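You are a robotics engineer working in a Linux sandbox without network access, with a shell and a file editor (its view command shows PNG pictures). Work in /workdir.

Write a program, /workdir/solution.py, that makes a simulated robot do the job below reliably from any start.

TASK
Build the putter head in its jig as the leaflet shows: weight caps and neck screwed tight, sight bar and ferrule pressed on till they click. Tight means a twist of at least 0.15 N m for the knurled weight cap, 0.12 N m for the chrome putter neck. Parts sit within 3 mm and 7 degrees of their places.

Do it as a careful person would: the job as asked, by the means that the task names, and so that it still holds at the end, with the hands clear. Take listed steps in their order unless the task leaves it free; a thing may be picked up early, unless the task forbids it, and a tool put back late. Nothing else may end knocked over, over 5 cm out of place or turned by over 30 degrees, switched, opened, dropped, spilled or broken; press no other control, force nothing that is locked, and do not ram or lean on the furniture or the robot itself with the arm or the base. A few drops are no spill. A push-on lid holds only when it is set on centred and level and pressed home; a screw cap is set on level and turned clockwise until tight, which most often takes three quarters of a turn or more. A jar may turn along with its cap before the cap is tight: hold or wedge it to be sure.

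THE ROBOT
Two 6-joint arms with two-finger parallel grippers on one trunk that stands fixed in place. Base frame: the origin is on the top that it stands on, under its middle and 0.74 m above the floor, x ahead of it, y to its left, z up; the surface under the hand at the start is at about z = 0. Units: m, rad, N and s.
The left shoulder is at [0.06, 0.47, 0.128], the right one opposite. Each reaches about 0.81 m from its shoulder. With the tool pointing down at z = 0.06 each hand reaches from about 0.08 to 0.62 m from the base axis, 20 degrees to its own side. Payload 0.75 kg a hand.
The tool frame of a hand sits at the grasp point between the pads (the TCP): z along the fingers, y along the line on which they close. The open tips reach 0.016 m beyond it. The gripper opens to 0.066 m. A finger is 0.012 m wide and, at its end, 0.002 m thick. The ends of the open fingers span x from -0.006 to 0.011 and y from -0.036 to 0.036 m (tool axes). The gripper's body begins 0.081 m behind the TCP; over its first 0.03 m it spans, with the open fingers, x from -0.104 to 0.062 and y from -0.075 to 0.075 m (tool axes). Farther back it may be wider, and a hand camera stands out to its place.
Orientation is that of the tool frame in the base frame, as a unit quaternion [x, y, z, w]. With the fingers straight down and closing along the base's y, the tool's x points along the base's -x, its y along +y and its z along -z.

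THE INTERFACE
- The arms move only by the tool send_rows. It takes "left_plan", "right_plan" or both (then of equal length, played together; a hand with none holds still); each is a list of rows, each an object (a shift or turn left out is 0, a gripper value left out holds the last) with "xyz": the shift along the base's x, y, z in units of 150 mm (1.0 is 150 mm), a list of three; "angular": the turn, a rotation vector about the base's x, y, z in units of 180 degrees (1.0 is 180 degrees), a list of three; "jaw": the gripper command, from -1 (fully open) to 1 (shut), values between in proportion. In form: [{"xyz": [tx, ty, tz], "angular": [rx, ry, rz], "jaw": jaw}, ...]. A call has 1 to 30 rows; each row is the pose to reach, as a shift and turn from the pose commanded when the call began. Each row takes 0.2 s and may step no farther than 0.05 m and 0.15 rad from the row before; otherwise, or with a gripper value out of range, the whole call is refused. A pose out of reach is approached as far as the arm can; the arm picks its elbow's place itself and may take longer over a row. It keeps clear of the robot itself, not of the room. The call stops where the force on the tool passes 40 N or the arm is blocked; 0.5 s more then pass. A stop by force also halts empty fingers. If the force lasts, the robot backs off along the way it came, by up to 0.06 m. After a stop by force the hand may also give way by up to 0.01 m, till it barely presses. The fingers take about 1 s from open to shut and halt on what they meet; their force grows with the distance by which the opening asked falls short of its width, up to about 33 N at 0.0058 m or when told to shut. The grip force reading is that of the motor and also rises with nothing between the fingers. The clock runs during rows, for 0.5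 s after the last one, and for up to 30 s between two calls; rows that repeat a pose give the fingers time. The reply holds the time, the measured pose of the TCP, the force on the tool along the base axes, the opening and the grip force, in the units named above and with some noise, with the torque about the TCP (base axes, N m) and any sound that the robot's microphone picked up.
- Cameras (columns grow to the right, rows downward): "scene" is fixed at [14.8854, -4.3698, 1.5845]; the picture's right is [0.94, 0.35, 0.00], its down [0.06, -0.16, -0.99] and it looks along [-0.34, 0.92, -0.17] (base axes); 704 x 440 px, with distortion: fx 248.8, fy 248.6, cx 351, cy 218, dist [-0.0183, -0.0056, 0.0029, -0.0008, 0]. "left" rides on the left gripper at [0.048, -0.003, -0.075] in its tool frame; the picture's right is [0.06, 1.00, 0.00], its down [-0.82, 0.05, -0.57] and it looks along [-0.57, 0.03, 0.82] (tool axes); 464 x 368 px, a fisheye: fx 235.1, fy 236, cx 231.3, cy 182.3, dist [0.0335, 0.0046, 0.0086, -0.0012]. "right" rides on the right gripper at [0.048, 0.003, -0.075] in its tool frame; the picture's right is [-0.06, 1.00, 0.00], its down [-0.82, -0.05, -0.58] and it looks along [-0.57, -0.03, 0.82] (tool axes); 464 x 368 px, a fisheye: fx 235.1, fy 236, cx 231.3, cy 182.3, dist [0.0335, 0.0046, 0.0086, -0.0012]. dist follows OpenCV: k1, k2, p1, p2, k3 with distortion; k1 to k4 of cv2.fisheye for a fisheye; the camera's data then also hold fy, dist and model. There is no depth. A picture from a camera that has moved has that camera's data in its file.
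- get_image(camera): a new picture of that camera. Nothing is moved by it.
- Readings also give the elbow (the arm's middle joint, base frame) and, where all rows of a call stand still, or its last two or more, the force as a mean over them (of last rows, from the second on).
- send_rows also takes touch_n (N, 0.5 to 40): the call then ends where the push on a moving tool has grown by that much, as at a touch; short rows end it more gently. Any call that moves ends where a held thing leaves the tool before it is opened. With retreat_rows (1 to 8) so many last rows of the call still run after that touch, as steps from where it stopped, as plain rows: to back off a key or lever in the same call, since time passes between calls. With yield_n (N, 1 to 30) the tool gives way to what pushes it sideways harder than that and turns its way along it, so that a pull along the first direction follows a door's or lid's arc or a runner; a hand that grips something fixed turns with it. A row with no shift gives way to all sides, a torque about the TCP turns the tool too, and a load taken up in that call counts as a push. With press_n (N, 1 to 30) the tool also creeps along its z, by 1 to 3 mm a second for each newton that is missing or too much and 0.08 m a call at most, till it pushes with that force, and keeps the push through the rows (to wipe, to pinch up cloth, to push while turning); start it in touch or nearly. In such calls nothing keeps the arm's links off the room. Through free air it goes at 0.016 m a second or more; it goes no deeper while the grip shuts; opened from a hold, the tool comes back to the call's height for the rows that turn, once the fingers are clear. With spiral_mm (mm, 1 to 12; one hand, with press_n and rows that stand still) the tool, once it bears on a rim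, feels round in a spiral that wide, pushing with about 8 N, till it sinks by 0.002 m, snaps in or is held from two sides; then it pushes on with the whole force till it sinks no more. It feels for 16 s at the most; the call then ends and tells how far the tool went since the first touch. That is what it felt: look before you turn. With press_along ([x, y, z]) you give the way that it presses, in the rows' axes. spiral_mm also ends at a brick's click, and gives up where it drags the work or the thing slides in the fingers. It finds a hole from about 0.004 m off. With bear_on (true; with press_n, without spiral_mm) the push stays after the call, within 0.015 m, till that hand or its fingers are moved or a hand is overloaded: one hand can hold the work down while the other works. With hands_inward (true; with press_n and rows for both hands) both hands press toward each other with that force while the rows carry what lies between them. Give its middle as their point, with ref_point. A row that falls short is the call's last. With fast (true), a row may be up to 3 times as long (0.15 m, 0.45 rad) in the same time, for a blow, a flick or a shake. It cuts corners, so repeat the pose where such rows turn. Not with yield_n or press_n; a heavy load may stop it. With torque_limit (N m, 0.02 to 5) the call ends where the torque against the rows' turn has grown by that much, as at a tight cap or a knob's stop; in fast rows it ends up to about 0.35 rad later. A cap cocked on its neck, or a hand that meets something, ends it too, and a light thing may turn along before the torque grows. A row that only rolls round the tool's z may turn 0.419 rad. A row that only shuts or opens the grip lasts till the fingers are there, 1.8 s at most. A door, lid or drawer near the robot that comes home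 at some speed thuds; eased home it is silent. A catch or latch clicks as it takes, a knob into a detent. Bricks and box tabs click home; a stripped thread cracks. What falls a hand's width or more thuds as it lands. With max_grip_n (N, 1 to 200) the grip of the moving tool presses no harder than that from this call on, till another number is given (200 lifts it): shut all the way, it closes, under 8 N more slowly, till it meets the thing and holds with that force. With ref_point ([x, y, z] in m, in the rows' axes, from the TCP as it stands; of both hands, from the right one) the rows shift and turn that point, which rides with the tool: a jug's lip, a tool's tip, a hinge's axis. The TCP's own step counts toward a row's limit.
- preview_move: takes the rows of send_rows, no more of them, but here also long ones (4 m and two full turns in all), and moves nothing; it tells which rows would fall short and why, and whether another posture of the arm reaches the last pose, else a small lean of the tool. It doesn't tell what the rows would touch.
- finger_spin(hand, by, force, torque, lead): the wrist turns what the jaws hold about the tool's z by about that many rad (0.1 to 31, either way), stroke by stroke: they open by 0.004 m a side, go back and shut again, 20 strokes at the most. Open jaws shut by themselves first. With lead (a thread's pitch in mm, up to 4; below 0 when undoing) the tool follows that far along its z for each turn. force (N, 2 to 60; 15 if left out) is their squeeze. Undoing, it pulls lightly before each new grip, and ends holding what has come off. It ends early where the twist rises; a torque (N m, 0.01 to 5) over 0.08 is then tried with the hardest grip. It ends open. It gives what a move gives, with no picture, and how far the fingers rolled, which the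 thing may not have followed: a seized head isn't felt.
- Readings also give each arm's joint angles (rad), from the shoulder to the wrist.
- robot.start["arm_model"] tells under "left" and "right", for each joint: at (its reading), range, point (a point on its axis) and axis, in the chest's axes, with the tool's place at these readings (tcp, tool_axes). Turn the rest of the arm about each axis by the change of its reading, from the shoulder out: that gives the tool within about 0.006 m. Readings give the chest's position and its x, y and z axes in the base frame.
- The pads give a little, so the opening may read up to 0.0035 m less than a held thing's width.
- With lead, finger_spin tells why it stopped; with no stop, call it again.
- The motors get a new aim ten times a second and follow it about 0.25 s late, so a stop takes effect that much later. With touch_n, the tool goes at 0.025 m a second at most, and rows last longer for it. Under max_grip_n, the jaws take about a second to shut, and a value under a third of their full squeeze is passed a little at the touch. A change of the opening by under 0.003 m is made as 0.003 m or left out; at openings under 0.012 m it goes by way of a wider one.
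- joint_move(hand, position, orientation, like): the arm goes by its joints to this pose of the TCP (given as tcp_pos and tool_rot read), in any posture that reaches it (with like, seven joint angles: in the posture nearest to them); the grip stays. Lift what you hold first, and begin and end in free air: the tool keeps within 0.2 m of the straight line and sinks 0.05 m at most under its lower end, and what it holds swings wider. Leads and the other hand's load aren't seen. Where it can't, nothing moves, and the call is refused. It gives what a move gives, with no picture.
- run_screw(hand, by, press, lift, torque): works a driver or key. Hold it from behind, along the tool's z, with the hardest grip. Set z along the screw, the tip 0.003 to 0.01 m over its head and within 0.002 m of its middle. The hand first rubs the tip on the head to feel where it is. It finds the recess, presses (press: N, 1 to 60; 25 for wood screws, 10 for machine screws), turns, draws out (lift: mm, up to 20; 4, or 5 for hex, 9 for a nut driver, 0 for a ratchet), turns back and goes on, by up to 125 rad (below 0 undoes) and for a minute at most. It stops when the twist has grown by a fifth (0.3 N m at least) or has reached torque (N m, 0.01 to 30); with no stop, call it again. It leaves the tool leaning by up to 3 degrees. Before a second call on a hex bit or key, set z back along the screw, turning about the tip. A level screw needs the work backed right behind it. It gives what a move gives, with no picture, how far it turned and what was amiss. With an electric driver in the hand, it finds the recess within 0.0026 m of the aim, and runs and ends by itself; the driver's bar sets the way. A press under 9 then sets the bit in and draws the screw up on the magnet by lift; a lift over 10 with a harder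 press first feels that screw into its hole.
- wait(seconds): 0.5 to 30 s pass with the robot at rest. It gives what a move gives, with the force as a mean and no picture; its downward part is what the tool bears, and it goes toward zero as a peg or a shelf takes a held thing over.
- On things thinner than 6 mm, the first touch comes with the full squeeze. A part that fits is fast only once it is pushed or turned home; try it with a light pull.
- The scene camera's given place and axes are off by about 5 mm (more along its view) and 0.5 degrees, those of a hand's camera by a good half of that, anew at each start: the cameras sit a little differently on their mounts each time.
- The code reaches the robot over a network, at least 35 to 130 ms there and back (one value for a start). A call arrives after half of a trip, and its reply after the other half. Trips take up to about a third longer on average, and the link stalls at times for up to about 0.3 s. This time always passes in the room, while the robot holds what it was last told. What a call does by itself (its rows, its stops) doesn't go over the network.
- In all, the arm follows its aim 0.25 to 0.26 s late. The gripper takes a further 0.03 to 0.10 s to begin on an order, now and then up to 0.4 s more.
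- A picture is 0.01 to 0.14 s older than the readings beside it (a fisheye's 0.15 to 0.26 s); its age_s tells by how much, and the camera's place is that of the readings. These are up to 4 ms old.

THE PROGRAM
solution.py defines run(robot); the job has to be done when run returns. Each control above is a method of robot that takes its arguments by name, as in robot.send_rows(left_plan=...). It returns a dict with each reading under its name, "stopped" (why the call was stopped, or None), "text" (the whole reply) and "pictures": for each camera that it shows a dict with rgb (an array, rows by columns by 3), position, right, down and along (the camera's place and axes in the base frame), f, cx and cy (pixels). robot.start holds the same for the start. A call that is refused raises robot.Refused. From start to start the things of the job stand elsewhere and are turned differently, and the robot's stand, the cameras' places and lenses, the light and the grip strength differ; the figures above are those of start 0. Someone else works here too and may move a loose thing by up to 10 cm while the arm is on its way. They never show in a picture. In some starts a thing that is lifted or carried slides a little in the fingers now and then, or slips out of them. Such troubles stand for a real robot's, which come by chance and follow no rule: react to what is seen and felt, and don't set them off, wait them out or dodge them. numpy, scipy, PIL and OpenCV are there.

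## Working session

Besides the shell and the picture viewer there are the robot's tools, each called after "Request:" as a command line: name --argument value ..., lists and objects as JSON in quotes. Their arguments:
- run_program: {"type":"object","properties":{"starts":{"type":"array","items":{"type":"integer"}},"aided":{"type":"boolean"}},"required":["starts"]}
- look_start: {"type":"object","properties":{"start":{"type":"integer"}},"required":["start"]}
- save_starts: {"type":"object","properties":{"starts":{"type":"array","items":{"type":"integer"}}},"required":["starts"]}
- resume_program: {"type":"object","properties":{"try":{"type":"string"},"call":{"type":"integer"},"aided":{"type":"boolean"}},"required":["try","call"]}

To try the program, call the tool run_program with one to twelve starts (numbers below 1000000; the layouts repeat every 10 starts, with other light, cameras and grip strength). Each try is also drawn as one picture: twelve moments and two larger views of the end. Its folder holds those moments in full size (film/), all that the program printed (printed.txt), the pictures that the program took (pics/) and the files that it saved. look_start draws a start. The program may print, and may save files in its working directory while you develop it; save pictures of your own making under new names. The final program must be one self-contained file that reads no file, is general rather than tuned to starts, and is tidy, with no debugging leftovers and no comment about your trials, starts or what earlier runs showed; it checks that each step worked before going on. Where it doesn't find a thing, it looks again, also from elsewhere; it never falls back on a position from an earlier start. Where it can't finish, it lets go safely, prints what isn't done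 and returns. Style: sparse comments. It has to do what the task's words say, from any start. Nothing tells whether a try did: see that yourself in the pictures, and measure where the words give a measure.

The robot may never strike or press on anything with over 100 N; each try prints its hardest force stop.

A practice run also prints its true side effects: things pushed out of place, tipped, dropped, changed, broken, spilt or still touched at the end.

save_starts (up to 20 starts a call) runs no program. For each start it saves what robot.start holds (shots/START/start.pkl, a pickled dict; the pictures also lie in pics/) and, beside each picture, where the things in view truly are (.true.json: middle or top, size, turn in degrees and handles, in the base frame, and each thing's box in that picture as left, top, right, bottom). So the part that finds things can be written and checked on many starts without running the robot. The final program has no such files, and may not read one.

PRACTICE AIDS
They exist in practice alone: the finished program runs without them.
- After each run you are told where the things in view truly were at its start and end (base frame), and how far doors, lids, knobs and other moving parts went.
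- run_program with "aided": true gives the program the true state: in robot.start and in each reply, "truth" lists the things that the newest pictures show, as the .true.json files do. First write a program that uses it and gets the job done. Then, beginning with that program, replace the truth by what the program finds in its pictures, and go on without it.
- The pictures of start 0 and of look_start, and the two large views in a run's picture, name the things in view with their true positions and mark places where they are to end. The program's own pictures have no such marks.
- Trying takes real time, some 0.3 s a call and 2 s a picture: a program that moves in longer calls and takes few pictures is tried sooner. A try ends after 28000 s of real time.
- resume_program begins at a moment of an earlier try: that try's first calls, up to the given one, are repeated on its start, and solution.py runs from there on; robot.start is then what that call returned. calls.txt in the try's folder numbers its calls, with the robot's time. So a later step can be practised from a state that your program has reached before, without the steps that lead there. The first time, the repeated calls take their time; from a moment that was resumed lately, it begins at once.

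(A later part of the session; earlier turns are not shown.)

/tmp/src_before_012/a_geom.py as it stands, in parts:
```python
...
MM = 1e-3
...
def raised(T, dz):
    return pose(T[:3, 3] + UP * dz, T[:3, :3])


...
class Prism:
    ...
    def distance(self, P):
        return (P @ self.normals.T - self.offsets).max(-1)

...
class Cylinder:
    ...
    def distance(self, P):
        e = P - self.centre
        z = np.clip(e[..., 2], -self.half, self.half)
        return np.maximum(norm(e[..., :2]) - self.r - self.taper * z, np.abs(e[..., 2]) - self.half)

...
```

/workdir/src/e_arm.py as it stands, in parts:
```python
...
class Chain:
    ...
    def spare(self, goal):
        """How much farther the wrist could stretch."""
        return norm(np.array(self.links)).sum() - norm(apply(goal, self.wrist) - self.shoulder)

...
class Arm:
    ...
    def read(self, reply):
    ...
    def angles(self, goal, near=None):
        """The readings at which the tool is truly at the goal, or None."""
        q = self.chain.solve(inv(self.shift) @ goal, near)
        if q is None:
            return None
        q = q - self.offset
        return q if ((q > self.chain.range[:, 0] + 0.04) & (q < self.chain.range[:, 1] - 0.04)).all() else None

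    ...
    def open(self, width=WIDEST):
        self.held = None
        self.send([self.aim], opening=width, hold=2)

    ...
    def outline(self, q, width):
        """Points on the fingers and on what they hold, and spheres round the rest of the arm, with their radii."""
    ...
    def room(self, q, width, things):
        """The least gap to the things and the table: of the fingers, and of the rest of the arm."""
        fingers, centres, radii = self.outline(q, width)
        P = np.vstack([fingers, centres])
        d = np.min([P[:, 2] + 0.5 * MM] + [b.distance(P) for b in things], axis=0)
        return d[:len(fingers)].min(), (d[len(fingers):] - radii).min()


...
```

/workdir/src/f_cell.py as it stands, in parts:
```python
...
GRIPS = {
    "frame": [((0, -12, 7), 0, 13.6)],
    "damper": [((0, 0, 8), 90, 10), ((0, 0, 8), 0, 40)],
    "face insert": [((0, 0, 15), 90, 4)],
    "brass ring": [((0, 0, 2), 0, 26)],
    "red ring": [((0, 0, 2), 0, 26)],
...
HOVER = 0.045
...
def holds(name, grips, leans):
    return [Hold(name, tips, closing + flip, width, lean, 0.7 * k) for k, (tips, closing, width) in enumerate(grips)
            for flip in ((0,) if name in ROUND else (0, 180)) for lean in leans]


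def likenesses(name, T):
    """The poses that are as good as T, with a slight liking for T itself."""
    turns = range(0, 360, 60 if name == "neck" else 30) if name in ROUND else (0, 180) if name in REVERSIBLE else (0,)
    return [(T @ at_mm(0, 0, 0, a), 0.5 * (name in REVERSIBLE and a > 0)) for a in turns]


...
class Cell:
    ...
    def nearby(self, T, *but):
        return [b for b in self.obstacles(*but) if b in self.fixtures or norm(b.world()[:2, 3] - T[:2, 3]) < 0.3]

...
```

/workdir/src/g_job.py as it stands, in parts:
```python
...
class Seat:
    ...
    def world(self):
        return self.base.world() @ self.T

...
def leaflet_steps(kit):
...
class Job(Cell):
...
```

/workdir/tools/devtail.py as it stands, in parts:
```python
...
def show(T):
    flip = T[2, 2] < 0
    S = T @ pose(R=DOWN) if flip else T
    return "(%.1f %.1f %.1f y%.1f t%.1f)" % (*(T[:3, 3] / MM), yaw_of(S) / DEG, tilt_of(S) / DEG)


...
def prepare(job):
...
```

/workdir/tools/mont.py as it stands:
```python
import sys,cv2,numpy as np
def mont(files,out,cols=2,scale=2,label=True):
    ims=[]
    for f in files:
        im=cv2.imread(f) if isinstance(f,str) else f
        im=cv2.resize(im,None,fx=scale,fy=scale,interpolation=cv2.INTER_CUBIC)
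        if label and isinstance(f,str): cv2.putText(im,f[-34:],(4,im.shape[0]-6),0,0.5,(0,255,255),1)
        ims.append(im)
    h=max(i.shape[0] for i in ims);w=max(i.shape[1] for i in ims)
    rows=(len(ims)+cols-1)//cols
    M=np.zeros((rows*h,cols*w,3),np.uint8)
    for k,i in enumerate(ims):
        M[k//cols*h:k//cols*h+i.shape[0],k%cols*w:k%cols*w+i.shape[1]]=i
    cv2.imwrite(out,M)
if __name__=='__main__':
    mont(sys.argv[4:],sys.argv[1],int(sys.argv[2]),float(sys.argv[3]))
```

```bash
cd /workdir; ls tools; cat tools/build.py tools/devtail.py tools/ed.py tools/snaps.py
```

```text
ba.py
base0.py
build.py
c1.pkl
c2.pkl
c3.pkl
calib1.py
calib2.py
calib3.py
calib4.py
crop.py
d_kin_old.py
dev.py
devtail.py
ed.py
fake.py
jlog.py
mont.py
pmodels.py
ptwist.py
slides.py
snaps.py
src_v1
stack.py
tfind.py
thold.py
thold2.py
tlead.py
tparts.py
tstiff.py
x1.py
x2.py
x3.py
"""build.py dev|final [last=N] [resume=RUN:START:STEP] [extra.py ...]"""
import sys,glob,pickle,base64
mode=sys.argv[1] if len(sys.argv)>1 else 'dev'
opt=dict(a.split('=') for a in sys.argv[2:] if '=' in a)
s=''.join(open(f).read() for f in sorted(glob.glob('/workdir/src/*.py')))
if mode=='final':
    s=''.join(l for l in s.splitlines(True) if not l.rstrip().endswith('# dev'))
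else:
    s+=open('/workdir/tools/devtail.py').read()
    s+=f"\nLAST = {opt.get('last',99)}\nRESUME = None\n"
    if 'resume' in opt:
        r,st,k=opt['resume'].split(':')
        c=pickle.load(open(f'/workdir/runs/{int(r):03d}_start{st}/log.pkl','rb'))['ckpt'][int(k)]
        s+=f"RESUME = pickle.loads(base64.b64decode({base64.b64encode(pickle.dumps(c))!r}))\n";print('resume at call',c['call'])
    s+=''.join(open(a).read() for a in sys.argv[2:] if '=' not in a)
compile(s,'solution.py','exec')
open('/workdir/solution.py','w').write(s);print(len(s.splitlines()),'lines')


import pickle, time, traceback, base64
np.set_printoptions(suppress=True, linewidth=200, precision=2)
CALLS, SNAPS, CELL, CKPT, TRUTH = [], [], [], {}, []
SKIP, BUDGET = False, 1500


class Spent(BaseException):
    pass


def show(T):
    flip = T[2, 2] < 0
    S = T @ pose(R=DOWN) if flip else T
    return "(%.1f %.1f %.1f y%.1f t%.1f)" % (*(T[:3, 3] / MM), yaw_of(S) / DEG, tilt_of(S) / DEG)


def show6(d):
    return "[%.2f %.2f %.2f | %.2f %.2f %.2f]" % (*(d[:3] / MM), *(d[3:] / DEG))


LOG = open("notes.txt", "w")


def note(*a):
    print("#%d" % len(CALLS), *[("%.2f" % x if isinstance(x, (float, np.floating)) else [round(float(y), 2) for y in x] if isinstance(x, list) else x) for x in a], file=LOG, flush=True)


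KEY = {"frame": "frame", "face insert": "insert", "damper": "damper", "brass ring": "brass", "red ring": "red weight", "weight cap": "cap",
       "crown plate": "crown", "sight bar": "sight", "neck": "neck", "ferrule": "ferrule", "peg board": "board", "plate rest": "rest"}


def truth_of(body):
    c = [t for t in TRUTH if KEY.get(body.name, "?") in t["name"]]
    if not c:
        return "no truth"
    t = min(c, key=lambda t: norm(np.array(t["centre"]) - body.middle()))
    return "true %s yaw %s tilt %s, est-true %s" % (np.array(t["centre"]) / MM, t["yaw"], t["tilt"], ((body.middle() - t["centre"]) / MM).round(1))


def snap(arm, tag):
    c = CELL[0]
    n = max(i for i, k in enumerate(CALLS) if k[0] == "get_image") + 1
    SNAPS.append(dict(n=n, side=arm.side, tag=tag, cam=arm.camera.T.copy(), tool=arm.tool.T.copy(), width=arm.width, q=arm.q.copy(), truth=list(TRUTH),
                      bodies=[b.world().copy() for b in c.kit.bodies + [c.kit.leaflet]], held=c.kit.bodies.index(arm.held) if arm.held else None))
    if TRUTH and CURRENT:
        note("  truth", tag, show(CURRENT[0].world()), truth_of(CURRENT[0]))


class Recorder:
    def __init__(self, robot):
        self.robot, self.start, self.Refused = robot, robot.start, robot.Refused

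    def __getattr__(self, name):
        def call(**k):
            if len(CALLS) > BUDGET:
                raise Spent()
            r = getattr(self.robot, name)(**k)
            CALLS.append((name, k, {a: b for a, b in r.items() if a != "pictures"}))
            if r.get("truth"):
                TRUTH[:] = r["truth"]["things"] if isinstance(r["truth"], dict) else r["truth"]
            extra = [l for l in r["text"].split("\n") if not l.startswith(("time", "left", "right", "chest", "head ", "stops so far")) or "out of reach" in l]
            if name != "get_image" and (extra or r["stopped"]):
                note("REPLY", name, r["stopped"], "|", " / ".join(extra))
            return r
        return call


real_run, real_init, real_install, real_prepare = run, Cell.__init__, Job.install, Job.prepare
CURRENT, DONE = [], []
ARM_STATE = ("offset", "shift", "slack", "aim", "parked")


def init(self, robot):
    CELL.append(self)
    if RESUME:
        now, robot.start = robot.start, RESUME["start"]
    real_init(self, robot)
    if RESUME:
        robot.start = now


def state(job):
    B = job.kit.bodies + [job.kit.leaflet]
    start = dict(job.robot.start if not RESUME else RESUME["start"])
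    start["pictures"] = {k: {a: b for a, b in p.items() if a != "rgb"} for k, p in start["pictures"].items()}
    start.pop("truth", None)
    return dict(start=start, bodies=[(b.T.copy(), B.index(b.parent) if b.parent in B else None) for b in B], P=job.bearings.P.copy(),
                arms=[({k: np.copy(getattr(a, k)) for k in ARM_STATE}, a.camera.T.copy()) for a in job.arms],
                missing=[B.index(b) for b in job.missing], done=len(DONE), call=len(CALLS) + (RESUME["call"] if RESUME else 0))


def prepare(job):
    if not RESUME:
        return real_prepare(job)
    B = job.kit.bodies + [job.kit.leaflet]
    for b, (T, p) in zip(B, RESUME["bodies"]):
        b.T, b.parent = T, None if p is None else B[p]
    job.bearings.P, job.missing = RESUME["P"], {B[k] for k in RESUME["missing"]}
    for a, (s, cam) in zip(job.arms, RESUME["arms"]):
        for k in ARM_STATE:
            setattr(a, k, s[k] if s[k].ndim else bool(s[k]))
        a.camera.T = cam
        if a.side + "_tcp_pos" in job.robot.start:
            a.read(job.robot.start)


def install(job, seat):
    if RESUME and len(DONE) < RESUME["done"] or len(DONE) >= LAST:
        return DONE.append(None)
    CKPT[len(DONE)] = state(job)
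    pickle.dump(dict(calls=CALLS, snaps=SNAPS, start=job.robot.start, ckpt=CKPT), open("log.pkl", "wb"))
    CURRENT[:] = [seat.part]
    n = len(CALLS)
    note("=== STEP", len(DONE), seat.part.name)
    try:
        real_install(job, seat)
        DONE.append("%s:%d" % (seat.part.name[:5], len(CALLS) - n))
    except Failed as e:
        note("STEP FAILED", seat.part.name, e)
        DONE.append("%s:FAILED" % seat.part.name[:5])
        if not SKIP or seat.part is job.kit.frame:
            raise


Cell.__init__, Job.install, Job.prepare = init, install, prepare


def run(robot):
    t = time.process_time()
    try:
        real_run(Recorder(robot))
    except (Exception, Spent):
        note(traceback.format_exc())
        print(traceback.format_exc()[-400:])
    pickle.dump(dict(calls=CALLS, snaps=SNAPS, start=robot.start, ckpt=CKPT), open("log.pkl", "wb"))
    print(*[d for d in DONE if d], "calls", len(CALLS), "pics", sum(c[0] == "get_image" for c in CALLS), "cpu %.0f" % (time.process_time() - t))
def edit(p,*pairs):
    p='/workdir/'+p;s=open(p).read()
    for a,b in pairs:
        assert s.count(a)==1,(p,a,s.count(a));s=s.replace(a,b)
    open(p,'w').write(s)
def between(p,a,b,new):
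    """replaces from the start of a up to (not including) b"""
    p='/workdir/'+p;s=open(p).read();assert s.count(a)==1,(a,s.count(a));i=s.index(a);j=s.index(b,i) if b else len(s)
    open(p,'w').write(s[:i]+new+s[j:])
"""usage: snaps.py RUN n[,n..] [cols scale x0 y0 x1 y1]; n = picture call number"""
import sys;sys.path.insert(0,'/workdir/tools')
from dev import *
from types import SimpleNamespace as NS
loadsrc(globals(),['a_geom.py','b_models.py','c_see.py','d_find.py','e_arm.py','../tools/ba.py'])
def rundir(r):
    r=str(r).split(':');return glob.glob(f'/workdir/runs/{int(r[0]):03d}_start'+(r[1] if r[1:] else '*'))[0]
_ORDER={}
def loadpic(d,n,side):
    if d not in _ORDER:
        ns=[int(l.split()[0]) for l in open(d+'/calls.txt') if 'get_image' in l]
        fs=sorted([f for f in glob.glob(d+'/pics/*.png') if int(os.path.basename(f).split('_')[0])>0],key=lambda f:int(os.path.basename(f).split('_')[0]))
        assert len(ns)==len(fs),(len(ns),len(fs));_ORDER[d]=dict(zip(ns,fs))
    f=_ORDER[d][n];j=json.load(open(f[:-4]+'.json'));j['rgb']=cv2.imread(f)[...,::-1].copy();return j
def restore(d,s):
    kit=Kit();tool=Body('tool',[],s['tool'].copy());B=kit.bodies+[kit.leaflet]
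    for b,T in zip(B,s['bodies']): b.parent=None;b.T=T.copy()
    if s['held'] is not None: B[s['held']].attach(tool)
    H=[]
    for g in (1,-1):
        f,k=finger_solids(g);H.append(Body('finger',f,pose((0,g*s['width']/2,0)),tool));H.append(Body('knuckle',k,None,H[-1]))
    return View(loadpic(d,s['n'],s['side']),Body('camera',[],s['cam'],tool)),kit,B+H,tool
if __name__=='__main__':
    d=rundir(sys.argv[1]);S={s['n']:s for s in pickle.load(open(d+'/log.pkl','rb'))['snaps']}
    a=[float(x) for x in sys.argv[3:]];a+=[3,3,130,20,340,220][len(a):];ims=[]
    for n in sys.argv[2].split(','):
        raw=n.endswith('r');s=S[int(n.rstrip('r'))];v,kit,scene,tool=restore(d,s)
        im=draw(v,scene,[b for b in scene if b.name not in VAGUE][:1 if raw else None] ,int(a[1]),[int(x) for x in a[2:]]).copy()
        if raw: im=cv2.resize(((v.rgb/255)**0.75*255).astype(np.uint8)[int(a[3]):int(a[5]),int(a[2]):int(a[4]),::-1],None,fx=int(a[1]),fy=int(a[1]),interpolation=cv2.INTER_CUBIC)
        cv2.putText(im,f"{s['n']} {s['tag']}",(4,14),0,0.5,(0,255,255),1);ims.append(im)
    mont(ims,'/workdir/view/a.png',int(a[0]),1)
```

```bash
cd /workdir; cat tools/dev.py; cat tools/fake.py; grep -n "STEP 11" -A60 runs/013_start10/notes.txt | cut -c1-220 | head -80
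```

```text
import sys,json,pickle,glob,time,os
sys.path.insert(0,'/workdir/tools')
from mont import mont
def loadsrc(g,names):
    for n in names:
        exec(compile(open('/workdir/src/'+n).read(),n,'exec'),g)
"""Dry run with an ideal robot and a rendered world; catches crashes and shows the plans."""
import sys,pickle,os,numpy as np
os.makedirs('/tmp/fake',exist_ok=True);os.chdir('/tmp/fake')
src=open('/workdir/solution.py').read()
g={};exec(compile(src,'solution.py','exec'),g)
from types import SimpleNamespace as NS
G=NS(**g);MM=1e-3
from scipy.spatial.transform import Rotation
class Fake:
    class Refused(Exception): pass
    def __init__(s,st):
        s.start=st;s.ch={k:G.Chain(st,k) for k in('left','right')}
        s.q={k:np.array(st[k+'_joint angles'])[G.Chain.JOINTS] for k in s.ch};s.w={k:0.066 for k in s.ch}
    def reply(s,text=''):
        r=dict(stopped=None,text=text)
        for k,c in s.ch.items():
            T=c.pose(s.q[k]);r[k+'_joint angles']=np.insert(s.q[k],2,0);r[k+'_tcp_pos']=T[:3,3];r[k+'_tool_rot']=Rotation.from_matrix(T[:3,:3]).as_quat()
            r[k+'_ft_force']=r[k+'_wrist_torque']=np.zeros(3);r[k+'_gripper_width']=s.w[k];r[k+'_gripper_force']=0
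        return r
    def send_rows(s,left_plan=None,right_plan=None,**o):
        job=G.CELL[0];k='left' if left_plan else 'right';rows=left_plan or right_plan;arm=[a for a in job.arms if a.side==k][0]
        assert 1<=len(rows)<=30
        last=np.zeros(6)
        for r in rows:
            d=np.r_[np.array(r['xyz'])*.15,np.array(r['angular'])*np.pi]
            assert np.linalg.norm(d[:3]-last[:3])<=.05 and np.linalg.norm(G.rotvec(G.rot(d[3:])@G.rot(last[3:]).T))<=.15;last=d
        aim=s.ch[k].solve(G.nudged(s.ch[k].pose(arm.aim),last),arm.aim)
        if aim is None: print('aim out of reach');aim=arm.aim
        q=aim-arm.sag(aim);q=aim-arm.sag(q);p=arm.play(q);s.q[k]=np.clip(s.q[k],q-p,q+p)
        if 'jaw' in rows[-1]:
            w=(1-rows[-1]['jaw'])/2*.066
            if w<1e-4 and G.CURRENT and G.CURRENT[0].distance(G.apply(arm.tool.T,G.TIPS-[0,0,.002]))<.002: w=G.GRIPS[G.CURRENT[0].name][0][2]*MM-.001
            s.w[k]=w
        r=s.reply();r['heard']='snap'
        if G.CURRENT and G.CURRENT[0].name in G.SCREWED and abs(last[5])>.09 and 'jaw' not in rows[-1] and arm.width<.026 and not arm.held:
            s.turned=getattr(s,'turned',0)+abs(last[5])
        if getattr(s,'turned',0)>7: r[k+'_wrist_torque']=np.array([0,0,.4])
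        if arm.held: s.turned=0
        return r
    def wait(s,**o): return s.reply()
    def get_image(s,camera):
        job=G.CELL[0];pic=dict(s.start['pictures'][camera])
        if camera=='scene': return dict(pictures={camera:pic},text='',stopped=None)
        arm=[a for a in job.arms if a.side==camera][0];v=G.View(pic,arm.camera);h,w=pic['rgb'].shape[:2]
        uv=np.stack(np.meshgrid(np.arange(w),np.arange(h)),-1).reshape(-1,2).astype(float)
        col=v.predict(job.scene(arm),uv)[0];col[col[:,0]<0]=150
        pic['rgb']=G.cv2.GaussianBlur(col.reshape(h,w,3).astype(np.float32),(0,0),.7).astype(np.uint8)
        return dict(pictures={camera:pic},text='',stopped=None)
for n in sys.argv[1:]:
    for k in ('CELL','CALLS','DONE'): g[k].clear()
    g['run'](Fake(pickle.load(open(f'/workdir/shots/{n}/start.pkl','rb'))))
584:#610 === STEP 11 neck
585-#610 plan neck left lean 28 cost 4.50 True (445.1 158.6 28.9 y-25.1 t28.0) (403.0 -69.5 60.9 y-59.3 t28.0)
586-#610 route left 0.01 0.66 20.66 1 4
587-#612 orient left peg board 0.85 [-0.15 0.60 -0.74 | -0.00 0.03 0.13] global [-0.15 0.60 -0.74 | -0.00 0.03 0.13]
588-#612 locate neck 0.67 [-0.04 0.13 0.00 | 0.00 0.00 -0.42]
589-#612   truth locate neck (449.7 156.4 8.0 y64.5 t0.0) true [446. 153.  39.] yaw 64.0 tilt 0, est-true [ 3.7  3.4 -0.2]
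590-#614 orient left peg board 0.78 [-0.08 0.04 0.03 | 0.09 0.04 -0.01] global [-0.22 0.62 -0.69 | 0.09 0.07 0.11]
591-#614 locate neck 0.60 [-0.01 -0.00 -0.00 | 0.00 -0.00 0.06]
592-#614   truth locate neck (449.6 156.4 8.0 y64.5 t0.0) true [446. 153.  39.] yaw 64.0 tilt 0, est-true [ 3.6  3.4 -0.2]
593-#616  steer 0 0 [-0.13  0.21  0.  ] 0.02 [0.07 0.27 0.49]
594-#617 shut 15.20 [ 0.4 -1.   3.4]
595-#618 orient left peg board 0.60 [-0.29 -0.36 -0.18 | -0.00 -0.04 0.09] global [-0.51 0.27 -0.86 | 0.08 0.02 0.19]
596-#618 locate neck 0.36 [0.32 0.32 -0.00 | -0.00 0.00 1.06]
597-#618   truth locate neck (449.6 156.5 8.0 y64.5 t0.0) true [446. 153.  39.] yaw 64.0 tilt 0, est-true [ 3.6  3.5 -0.2]
598-#618  in hand vs plan [-0.22 0.50 -0.35 | -0.15 0.26 -0.27]
599-#620 route left 0 1.13 18.00 1 1
600-#622 orient left jig 0.61 [0.54 -0.02 -0.13 | -0.07 0.14 -0.21] global [0.54 -0.02 -0.13 | -0.07 0.14 -0.21]
601-#622  frame 0.60 (-0.2 4.7 14.0 y0.3 t0.0)
602-#622 hold neck 0.44 [0.31 -0.34 0.67 | -0.13 2.16 0.08] 15.20
603-#622  slid? 0.50 [-0.60 -0.29 1.27 | -0.20 1.38 0.11]
604-#622   truth over neck (404.6 -73.1 69.9 y30.6 t2.2) true [398. -74. 102.] yaw 30.0 tilt 0, est-true [ 7.1 -0.1 -1.4]
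605-#624 orient left jig 0.61 [-0.35 -0.52 -0.09 | 0.17 -0.09 -0.01] global [0.13 -0.55 -0.22 | 0.10 0.06 -0.22]
606-#624  frame 0.59 (-0.4 4.8 14.0 y0.5 t0.0)
607-#624 hold neck 0.47 [-0.05 -0.04 0.06 | -0.02 0.46 0.01] 15.20
608-#624   truth over neck (404.5 -74.3 53.8 y30.8 t1.0) true [398. -74.  85.] yaw 30.0 tilt 2, est-true [ 6.7 -0.8 -0.4]
609-#626 orient left jig 0.63 [-0.26 -0.17 0.17 | 0.06 -0.04 0.03] global [-0.15 -0.69 -0.05 | 0.16 0.02 -0.19]
610-#626  frame 0.60 (-0.5 4.9 14.0 y0.6 t0.0)
611-#626 hold neck 0.49 [-0.05 -0.06 0.05 | 0.00 -0.21 0.00] 15.20
612-#626   truth over neck (404.8 -74.7 51.7 y30.7 t0.4) true [398. -74.  83.] yaw 30.0 tilt 3, est-true [ 6.6 -0.6 -0.6]
613-#631  steer 5 2 [ 0.29 -0.11  0.  ] 0.44 [-0.29  0.    0.34]
614-#632 PROBE neck [0.00 0.00 0.00 | 0.00 0.00 0.00] -> [-0.26 -0.16 -1.21 | 0.33 -0.03 -0.43] [-6.1  8.2  2. ]
615-#633  WIGGLE (1, 3) [-0.36 0.03 -5.52 | 0.44 0.50 -0.60] [-1.   1.9  2.1]
616-#634 descended neck 3.54 [ 5.9 -7.5  1.8]
617-#637 TROUBLE neck Failed('no arm reaches the neck from above')
618-#640 TROUBLE neck Failed('no arm reaches the neck from above')
619-#643 TROUBLE neck Failed('no arm reaches the neck from above')
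620-#646 TROUBLE neck Failed('no arm reaches the neck from above')
621-#649 TROUBLE neck Failed('no arm reaches the neck from above')
622-#652 TROUBLE neck Failed('no arm reaches the neck from above')
623-#655 TROUBLE neck Failed('no arm reaches the neck from above')
624-#658 TROUBLE neck Failed('no arm reaches the neck from above')
625-#661 TROUBLE neck Failed('no arm reaches the neck from above')
626-#664 TROUBLE neck Failed('no arm reaches the neck from above')
627-#667 STEP FAILED neck no arm reaches the neck from above
628-#667 route left 0 14.15 34.15 1 1
```

View /workdir/shots/10/pics/000_scene.png

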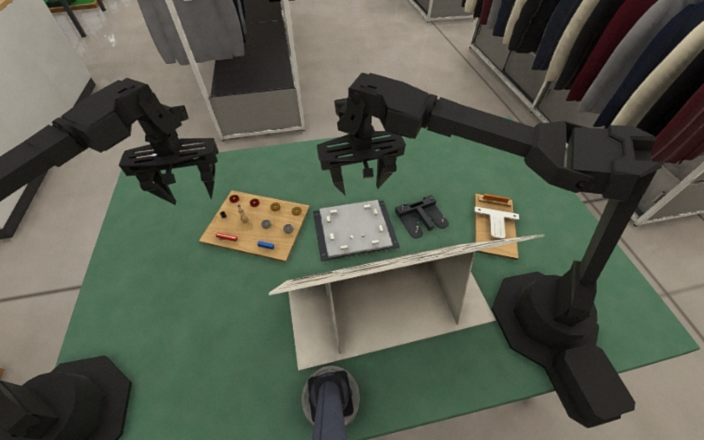

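```bash
cd /workdir; cat > tools/ck.py <<'EOF'
"""load(run,start,step) -> job restored from a checkpoint (no robot)"""
import sys,pickle,os,numpy as np
os.makedirs('/tmp/ck',exist_ok=True);os.chdir('/tmp/ck')
import glob
src=''.join(open(f).read() for f in sorted(glob.glob('/workdir/src/*.py')))+open('/workdir/tools/devtail.py').read()+"\nLAST=99\nRESUME=None\n"
open('/tmp/ck/sol.py','w').write(src)
exec(compile(src,'/tmp/ck/sol.py','exec'),globals())
from types import SimpleNamespace as NS
def load(run,start,step):
    global RESUME
    L=pickle.load(open(f'/workdir/runs/{run:03d}_start{start}/log.pkl','rb'))
    RESUME=L['ckpt'][step]
    job=Job(NS(start=L['start'],Refused=Exception));job.prepare()
    return job,L
EOF
cat > /tmp/t1.py <<'EOF'
exec(open('/workdir/tools/ck.py').read())
for st in (10,20):
    job,L=load(13,st,11)
    kit=job.kit;seat=leaflet_steps(kit)[11]
    print('leaflet',show(kit.leaflet.world()))
    print([ (t['name'],t['centre'],t.get('yaw'),t.get('size')) for t in (L['snaps'][0]['truth'] ) if 'leaf' in t['name']])
    for arm in job.arms:
      for T,_ in likenesses('neck',seat.world()):
        for hold in holds('neck',GRIPS['neck'],[0]):
            G=T@hold.T;q=arm.angles(G)
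            sp=(arm.chain.spare(G),arm.chain.spare(raised(G,HOVER)))
            if q is None: print(arm.side,'none',np.array(sp)/MM);continue
            fingers,centres,radii=arm.outline(q,0.021)
            d=kit.leaflet.distance(centres)-radii
            print(arm.side,show(G),np.array(sp)/MM,q,np.array(arm.room(q,0.021,job.nearby(G,kit.neck)))/MM,'leaf',d.min()/MM,d.argmin(),centres[d.argmin()])
EOF
python3 /tmp/t1.py
```

```text
leaflet (173.0 -165.1 -0.0 y93.1 t0.0)
[('leaflet', [0.166, -0.152, 0.133], 92.0, [0.42, 0.193, 0.265])]
right (405.7 -73.9 59.1 y0.7 t0.0) [63.82 51.22] [0.84 0.67 1.13 0.03 1.37 0.88] [  3.   -12.72] leaf -12.72337216222123 14 [ 0.13 -0.38  0.27]
right (405.7 -73.9 59.1 y60.7 t0.0) [63.83 51.23] [ 0.84  0.67  1.13  0.03  1.37 -0.16] [  3.   -12.76] leaf -12.764003861714373 14 [ 0.13 -0.38  0.27]
right (405.7 -73.9 59.1 y120.7 t0.0) [63.91 51.31] [ 0.84  0.67  1.13  0.03  1.37 -1.21] [  3.   -12.76] leaf -12.756188698428799 14 [ 0.13 -0.38  0.27]
right (405.7 -73.9 59.1 y-179.3 t0.0) [63.98 51.37] [ 0.84  0.67  1.13  0.03  1.37 -2.26] [  3.   -12.71] leaf -12.70774316149249 14 [ 0.13 -0.38  0.27]
right (405.7 -73.9 59.1 y-119.3 t0.0) [63.97 51.36] [0.84 0.67 1.13 0.03 1.37 2.98] [  3.   -12.67] leaf -12.667124715809452 14 [ 0.13 -0.38  0.27]
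right (405.7 -73.9 59.1 y-59.3 t0.0) [63.89 51.28] [0.84 0.67 1.13 0.03 1.37 1.93] [  3.   -12.67] leaf -12.674938566364462 14 [ 0.13 -0.38  0.27]
left none [-51.56 -61.99]
left none [-51.49 -61.92]
left none [-51.38 -61.81]
left none [-51.35 -61.78]
left none [-51.42 -61.85]
left none [-51.53 -61.96]
leaflet (175.9 -166.7 -0.0 y92.0 t0.0)
[('leaflet', [0.166, -0.152, 0.133], 92.0, [0.42, 0.193, 0.265])]
right (405.0 -74.5 59.1 y-0.2 t0.0) [64.58 51.97] [0.84 0.67 1.13 0.04 1.37 0.89] [  3.   -13.28] leaf -13.284311479743943 14 [ 0.13 -0.39  0.27]
right (405.0 -74.5 59.1 y59.8 t0.0) [64.53 51.93] [ 0.84  0.67  1.13  0.04  1.37 -0.16] [  3.   -13.34] leaf -13.340126411316083 14 [ 0.13 -0.38  0.27]
right (405.0 -74.5 59.1 y119.8 t0.0) [64.6  51.99] [ 0.84  0.67  1.13  0.04  1.37 -1.2 ] [  3.   -13.33] leaf -13.334134275293824 14 [ 0.13 -0.38  0.27]
right (405.0 -74.5 59.1 y179.8 t0.0) [64.71 52.11] [ 0.84  0.67  1.13  0.04  1.37 -2.25] [  3.   -13.27] leaf -13.272325860849959 14 [ 0.13 -0.39  0.27]
right (405.0 -74.5 59.1 y-120.2 t0.0) [64.76 52.15] [0.84 0.67 1.14 0.04 1.37 2.99] [  3.   -13.22] leaf -13.216531052643653 14 [ 0.13 -0.39  0.27]
right (405.0 -74.5 59.1 y-60.2 t0.0) [64.69 52.08] [0.84 0.67 1.13 0.04 1.37 1.94] [  3.   -13.22] leaf -13.222524563082048 14 [ 0.13 -0.39  0.27]
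left none [-51.75 -62.16]
left none [-51.69 -62.1 ]
left none [-51.59 -62.01]
left none [-51.55 -61.97]
left none [-51.61 -62.03]
left none [-51.71 -62.12]
```

```bash
cd /workdir; for d in runs/01[123]_*; do echo "== $d"; grep -E "TROUBLE|^#[0-9]+ find|FORGET" $d/notes.txt | cut -c1-130 | uniq -f1 | head -9; done
```

```text
== runs/011_start1
#70 TROUBLE damper Lost("the damper isn't seen in its place")
#75 find damper 0.43 (253.2 -130.4 33.7 y89.3 t0.0) frame
#77 TROUBLE damper Lost("the damper isn't where it was")
#82 find damper 0.17 (254.7 -117.4 33.7 y-90.9 t0.0) frame
#85 find damper 0.15 (255.0 -140.0 33.7 y-86.1 t0.0) frame
#88 find damper 0.00 (253.3 -130.5 40.7 y0.0 t0.0) None
#90 find damper 0.07 (254.5 -120.5 34.4 y-88.9 t0.0) frame
#92 find damper 0.11 (242.9 -131.9 34.4 y-89.9 t0.0) frame
#94 find damper 0.00 (172.3 59.0 4.8 y168.1 t90.0) None
== runs/011_start2
#61 TROUBLE damper Lost("the damper isn't seen in its place")
#66 find damper 0.36 (203.2 -123.4 33.7 y-91.4 t0.0) frame
#68 TROUBLE damper Lost("the damper isn't where it was")
#73 find damper 0.00 (203.1 -123.4 40.7 y0.0 t0.0) None
#76 find damper 0.12 (199.9 -133.6 38.5 y-90.6 t90.0) frame
#79 find damper 0.00 (203.1 -123.4 40.7 y0.0 t0.0) None
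#81 find damper 0.08 (204.1 -134.0 33.7 y-89.5 t0.0) frame
#83 find damper 0.07 (213.0 -112.2 39.2 y90.9 t90.0) frame
#85 find damper 0.00 (132.8 77.5 4.8 y112.0 t90.0) None
== runs/011_start3
#55 TROUBLE damper Lost("the damper isn't seen in its place")
#60 find damper 0.37 (254.8 -129.6 33.7 y-90.3 t0.0) frame
#62 TROUBLE damper Lost("the damper isn't where it was")
#67 find damper 0.00 (254.7 -129.5 40.7 y0.0 t0.0) None
#75 find damper 0.05 (253.8 -139.2 21.8 y81.7 t90.0) frame
#77 find damper 0.13 (243.8 -134.3 34.4 y-90.4 t0.0) frame
#79 find damper 0.00 (322.8 84.6 4.8 y67.5 t90.0) None
#81 find damper 0.28 (255.4 -145.8 33.7 y87.2 t0.0) frame
#83 TROUBLE damper Lost("the damper isn't where it was")
== runs/011_start5
#135 TROUBLE brass ring Failed("the brass ring isn't home")
#341 TROUBLE brass ring Failed("the brass ring doesn't go into its place")
#381 TROUBLE brass ring Failed("the brass ring isn't home")
#974 TROUBLE weight cap Failed("the right arm can't reach")
#1386 TROUBLE sight bar Failed("the sight bar doesn't go into its place")
#2415 find sight bar 0.63 (134.8 -241.6 0.0 y-89.0 t0.0) None
#2426 TROUBLE sight bar Lost('the fingers missed the sight bar')
#2431 find sight bar 0.55 (150.7 -237.3 0.0 y-89.5 t0.0) None
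#2442 TROUBLE sight bar Lost('the fingers missed the sight bar')
== runs/011_start7
#65 TROUBLE damper Lost("the damper isn't seen in its place")
#70 find damper 0.40 (248.3 -129.8 33.7 y-91.0 t0.0) frame
#72 TROUBLE damper Lost("the damper isn't where it was")
#77 find damper 0.16 (249.4 -116.6 33.7 y-94.2 t0.0) frame
#80 find damper 0.00 (248.2 -129.7 40.7 y0.0 t0.0) None
#85 find damper 0.08 (248.9 -119.4 33.7 y-91.1 t0.0) frame
#87 find damper 0.13 (237.7 -126.2 34.4 y-90.9 t0.0) frame
#89 find damper 0.00 (174.2 72.9 4.8 y166.4 t90.0) None
#91 find damper 0.30 (248.5 -142.6 33.7 y87.4 t0.0) frame
== runs/011_start8
#62 TROUBLE damper Lost("the damper isn't seen in its place")
#67 find damper 0.37 (250.0 -129.3 33.7 y-92.8 t0.0) frame
#76 TROUBLE damper Lost('the fingers missed the damper')
#81 find damper 0.36 (250.0 -129.0 33.7 y86.7 t0.0) frame
#83 TROUBLE damper Lost("the damper isn't where it was")
#88 find damper 0.00 (250.0 -128.9 40.7 y0.0 t0.0) None
#96 find damper 0.09 (250.2 -137.3 33.7 y-90.2 t0.0) frame
#98 find damper 0.12 (239.3 -129.1 34.4 y-90.5 t0.0) frame
#100 find damper 0.00 (190.7 80.6 4.8 y-72.1 t90.0) None
== runs/012_start1
#136 TROUBLE brass ring Failed("the brass ring isn't home")
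#543 TROUBLE weight cap Failed('the right arm was stopped')
#586 TROUBLE crown plate Lost('the crown plate slipped out of the fingers')
#591 find crown plate 0.82 (232.2 100.0 8.4 y-90.2 t0.0) None
#591 TROUBLE crown plate Failed('no arm reaches the crown plate and its place')
== runs/012_start15
#125 TROUBLE brass ring Lost('the brass ring slipped out of the fingers')
#130 find brass ring 0.65 (305.0 -227.1 2.5 y-0.7 t0.0) jig
#149 TROUBLE brass ring Lost('the brass ring slipped out of the fingers')
#154 find brass ring 0.53 (324.5 -171.2 18.0 y0.6 t0.0) frame
#194 TROUBLE brass ring Lost('the brass ring slipped out of the fingers')
#199 find brass ring 0.68 (234.7 -283.6 8.0 y0.3 t0.0) peg board
#570 TROUBLE weight cap Failed('the right arm was stopped')
#602 TROUBLE weight cap Lost('the fingers missed the weight cap')
#608 TROUBLE weight cap Lost("the weight cap isn't where it was")
== runs/012_start17
#141 TROUBLE brass ring Failed("the brass ring isn't home")
#412 TROUBLE weight cap Lost('the fingers missed the weight cap')
#504 TROUBLE weight cap Failed('the right arm was stopped')
#536 TROUBLE weight cap Lost('the fingers missed the weight cap')
#566 TROUBLE weight cap Failed('the right arm was stopped')
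#599 TROUBLE weight cap Lost('the fingers missed the weight cap')
#629 TROUBLE weight cap Failed('the right arm was stopped')
#665 TROUBLE weight cap Lost('the fingers missed the weight cap')
#673 TROUBLE weight cap Lost("the weight cap isn't where it was")
== runs/012_start2
== runs/012_start3
#158 TROUBLE brass ring Failed("the brass ring isn't home")
#163 TROUBLE brass ring Lost("the brass ring isn't where it was")
#168 find brass ring 0.63 (320.1 -90.2 18.0 y-0.5 t0.0) frame
#456 TROUBLE weight cap Lost('the fingers missed the weight cap')
#520 TROUBLE weight cap Failed('the right arm was stopped')
#581 TROUBLE weight cap Lost('the fingers missed the weight cap')
#609 TROUBLE weight cap Failed('the right arm was stopped')
#640 TROUBLE weight cap Lost('the fingers missed the weight cap')
#701 TROUBLE weight cap Failed('the right arm was stopped')
== runs/012_start4
#31 TROUBLE damper Lost("the damper isn't where it was")
#36 find damper 0.24 (264.4 -354.9 12.8 y10.5 t90.0) peg board
#39 find damper 0.83 (277.1 -359.3 7.5 y90.6 t0.0) peg board
#138 TROUBLE brass ring Failed("the brass ring isn't home")
#661 TROUBLE red ring Lost("the fingers don't get round the red ring")
#666 find red ring 0.69 (194.5 -469.5 8.0 y1.1 t0.0) peg board
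#676 TROUBLE red ring Lost("the fingers don't get round the red ring")
#681 find red ring 0.67 (194.6 -469.4 8.0 y0.1 t0.0) peg board
#691 TROUBLE red ring Lost("the fingers don't get round the red ring")
== runs/012_start6
#76 TROUBLE damper Lost("the damper isn't seen in its place")
#81 find damper 0.39 (253.0 -125.7 31.5 y-93.0 t0.0) frame
#83 TROUBLE damper Lost("the damper isn't where it was")
#88 find damper 0.00 (252.9 -125.7 38.5 y0.0 t0.0) None
#97 find damper 0.08 (253.0 -136.4 33.9 y89.6 t0.0) frame
#99 find damper 0.14 (240.7 -129.3 39.2 y-90.5 t90.0) frame
#101 find damper 0.00 (339.3 72.2 -0.5 y14.2 t0.0) None
#103 find damper 0.31 (253.4 -140.0 31.5 y87.2 t0.0) frame
#105 TROUBLE damper Lost("the damper isn't where it was")
== runs/012_start9
== runs/013_start1
== runs/013_start10
#637 TROUBLE neck Failed('no arm reaches the neck from above')
== runs/013_start15
#158 TROUBLE red ring Lost('the red ring slipped out of the fingers')
#163 find red ring 0.64 (231.6 -464.3 8.0 y-0.3 t0.0) peg board
#543 TROUBLE crown plate Lost("the fingers don't get round the crown plate")
#548 find crown plate 0.93 (106.7 82.2 0.0 y-91.2 t0.0) None
== runs/013_start17
#472 TROUBLE weight cap Failed('the right arm was stopped')
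== runs/013_start20
#694 TROUBLE neck Failed('no arm reaches the neck from above')
== runs/013_start22
== runs/013_start25
#359 TROUBLE weight cap Failed('the right arm was stopped')
== runs/013_start29
== runs/013_start3
#477 TROUBLE weight cap Failed('the right arm was stopped')
== runs/013_start4
== runs/013_start6
#500 TROUBLE weight cap Failed('the right arm was stopped')
#580 TROUBLE sight bar Lost("the sight bar isn't where it was")
#585 find sight bar 0.59 (330.4 -339.8 13.0 y-175.4 t90.0) peg board
#590 TROUBLE sight bar Lost("the sight bar isn't where it was")
#595 find sight bar 0.30 (324.5 -327.3 8.0 y4.4 t0.0) peg board
#605 TROUBLE sight bar Lost("the fingers don't get round the sight bar")
#610 find sight bar 0.33 (326.8 -330.2 8.0 y4.8 t0.0) peg board
#825 TROUBLE sight bar Failed("the sight bar doesn't go into its place")
== runs/013_start8
```

```bash
cd /workdir; for s in 3 6 17 25; do echo "== $s"; grep -B11 -m1 "TROUBLE weight cap" runs/013_start$s/notes.txt | cut -c1-150; done
```

```text
== 3
#460  twist 1.62 0.01 [-0.17  0.1   0.12] h 4.70 1.97 [ 0.1 -0.1  2.1] 21.80
#461  twist 1.93 0.03 [-0.11  0.1   0.14] h 4.67 1.75 [ 0.  -0.4  2.2] 21.80
#462  twist 2.23 0.02 [-0.08  0.15  0.14] h 4.60 1.34 [0.8 1.5 2.7] 21.80
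#463  twist 2.52 0.03 [-0.07  0.16  0.15] h 4.73 1.21 [2.3 3.4 2.6] 21.80
#464  twist 2.68 0.01 [-0.08  0.16  0.13] h 4.69 0.99 [3.3 4.  4.1] 21.80
#471  steer 3 2 [-0.49 -0.45 -0.  ] -0.35 [ 0.2  -0.02 -0.19]
#472 shut 22.70 [-0.5 -1.4  0.4]
#474  twist -2.28 0.09 [ 0.13 -0.06  0.21] h 4.05 0.88 [ 1.1 -0.8  3.9] 22.70
#475  twist -1.97 0.04 [-0.11 -0.02  0.16] h 4.09 3.19 [5.  4.8 5.8] 21.30
#476  twist -1.67 0.02 [-0.08 -0.06  0.14] h 3.72 10.18 [6.7 3.2 5.1] 14.50
#477 REPLY send_rows stopped in row 4 (right hand): the held thing left the tool; the commanded pose is now the measured one | stopped in row 4 (right
#477 TROUBLE weight cap Failed('the right arm was stopped')
== 6
#481  steer 5 3 [0.15 0.87 0.  ] -0.21 [-0.15  0.14  0.28]
#482 shut 22.60 [1.3 2.  0.7]
#484  twist -2.18 0.22 [-0.2   0.06  0.32] h 4.05 0.82 [1.8 1.4 5.4] 22.60
#487  twist -2.07 0.20 [-0.08  0.09  0.3 ] h 4.04 1.79 [1.8 0.9 5.2] 22.70
#488  twist -1.97 0.09 [-0.13 -0.01  0.19] h 4.17 2.74 [2.3 2.7 6.1] 22.10
#489  twist -1.67 0.19 [-0.01  0.03  0.29] h 4.02 6.19 [ 2.3 -1.6  5.3] 21.10
#495  steer 3 2 [-0.25  0.34  0.  ] -0.10 [-0.16 -0.04  0.22]
#496 shut 22.40 [1.1 4.5 1. ]
#498  twist -2.43 0.10 [ 0.24 -0.01  0.2 ] h 3.42 1.75 [1.4 0.4 2.3] 21.60
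#499  twist -2.13 0.09 [ 0.1  -0.04  0.19] h 3.49 3.46 [2.7 2.2 4.3] 21.80
#500 REPLY send_rows stopped in row 4 (right hand): the held thing left the tool; the commanded pose is now the measured one | stopped in row 4 (right
#500 TROUBLE weight cap Failed('the right arm was stopped')
== 17
#453  twist 1.91 0.03 [-0.08  0.03  0.13] h 2.32 1.97 [-0.8 -0.7  3.1] 23.00
#454  twist 2.21 -0.03 [-0.05  0.26  0.07] h 2.25 2.10 [1.4 1.9 2.1] 23.00
#455  twist 2.52 -0.05 [-0.03  0.31  0.05] h 2.28 1.90 [1.3 2.6 2.9] 23.00
#456  twist 2.65 0.03 [-0.09  0.    0.13] h 2.21 1.80 [0.1 0.6 1. ] 23.00
#463  steer 3 2 [ 0.21 -0.34 -0.  ] 0.26 [ 0.54 -0.43 -0.04]
#464 shut 22.00 [ 1.9  3.1 -0.3]
#466  twist -2.31 0.02 [-0.21  0.12  0.12] h 4.67 1.44 [3.6 3.5 7.4] 21.60
#467  twist -2.02 0.17 [ 0.17 -0.18  0.27] h 4.58 2.46 [-1.5 -3.1  0.6] 21.60
#468  twist -1.92 0.25 [ 0.02 -0.01  0.35] h 4.44 3.12 [2.5 1.6 5. ] 21.60
#471  twist -1.82 0.08 [-0.02 -0.06  0.18] h 4.58 4.03 [1.9 1.1 4.9] 21.60
#472 REPLY send_rows stopped in row 3 (right hand): the held thing left the tool; the commanded pose is now the measured one | stopped in row 3 (right
#472 TROUBLE weight cap Failed('the right arm was stopped')
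== 25
#340  twist 1.92 0.02 [ 0.18 -0.16  0.14] h 3.19 0.87 [-0.3  0.3  3.4] 21.80
#341  twist 2.22 -0.02 [ 0.16 -0.13  0.1 ] h 3.18 0.91 [1.6 1.1 2.7] 21.80
#342  twist 2.52 -0.03 [ 0.16 -0.09  0.09] h 3.11 0.98 [ 2.8 -0.1  1.5] 21.80
#343  twist 2.67 0.05 [ 0.14 -0.17  0.16] h 3.16 1.24 [-2.4 -2.7  1.8] 21.50
#350  steer 3 2 [-0.74 -0.15  0.  ] -0.21 [ 0.46 -0.56  0.04]
#351 shut 22.20 [3.2 2.8 0.4]
#353  twist -2.28 0.18 [0.11 0.14 0.3 ] h 4.11 1.09 [ 1.8 -0.5  4. ] 22.20
#354  twist -2.18 0.23 [0.02 0.09 0.35] h 4.04 1.59 [2.7 0.7 2.8] 22.20
#357  twist -2.08 -0.03 [ 0.15 -0.12  0.09] h 4.07 2.81 [ 2.5 -1.4  1.9] 22.20
#358  twist -1.78 0.07 [ 0.13 -0.09  0.19] h 4.04 6.92 [ 2.6 -2.9 -0.6] 19.90
#359 REPLY send_rows stopped in row 4 (right hand): the held thing left the tool; the commanded pose is now the measured one | stopped in row 4 (right
#359 TROUBLE weight cap Failed('the right arm was stopped')
```

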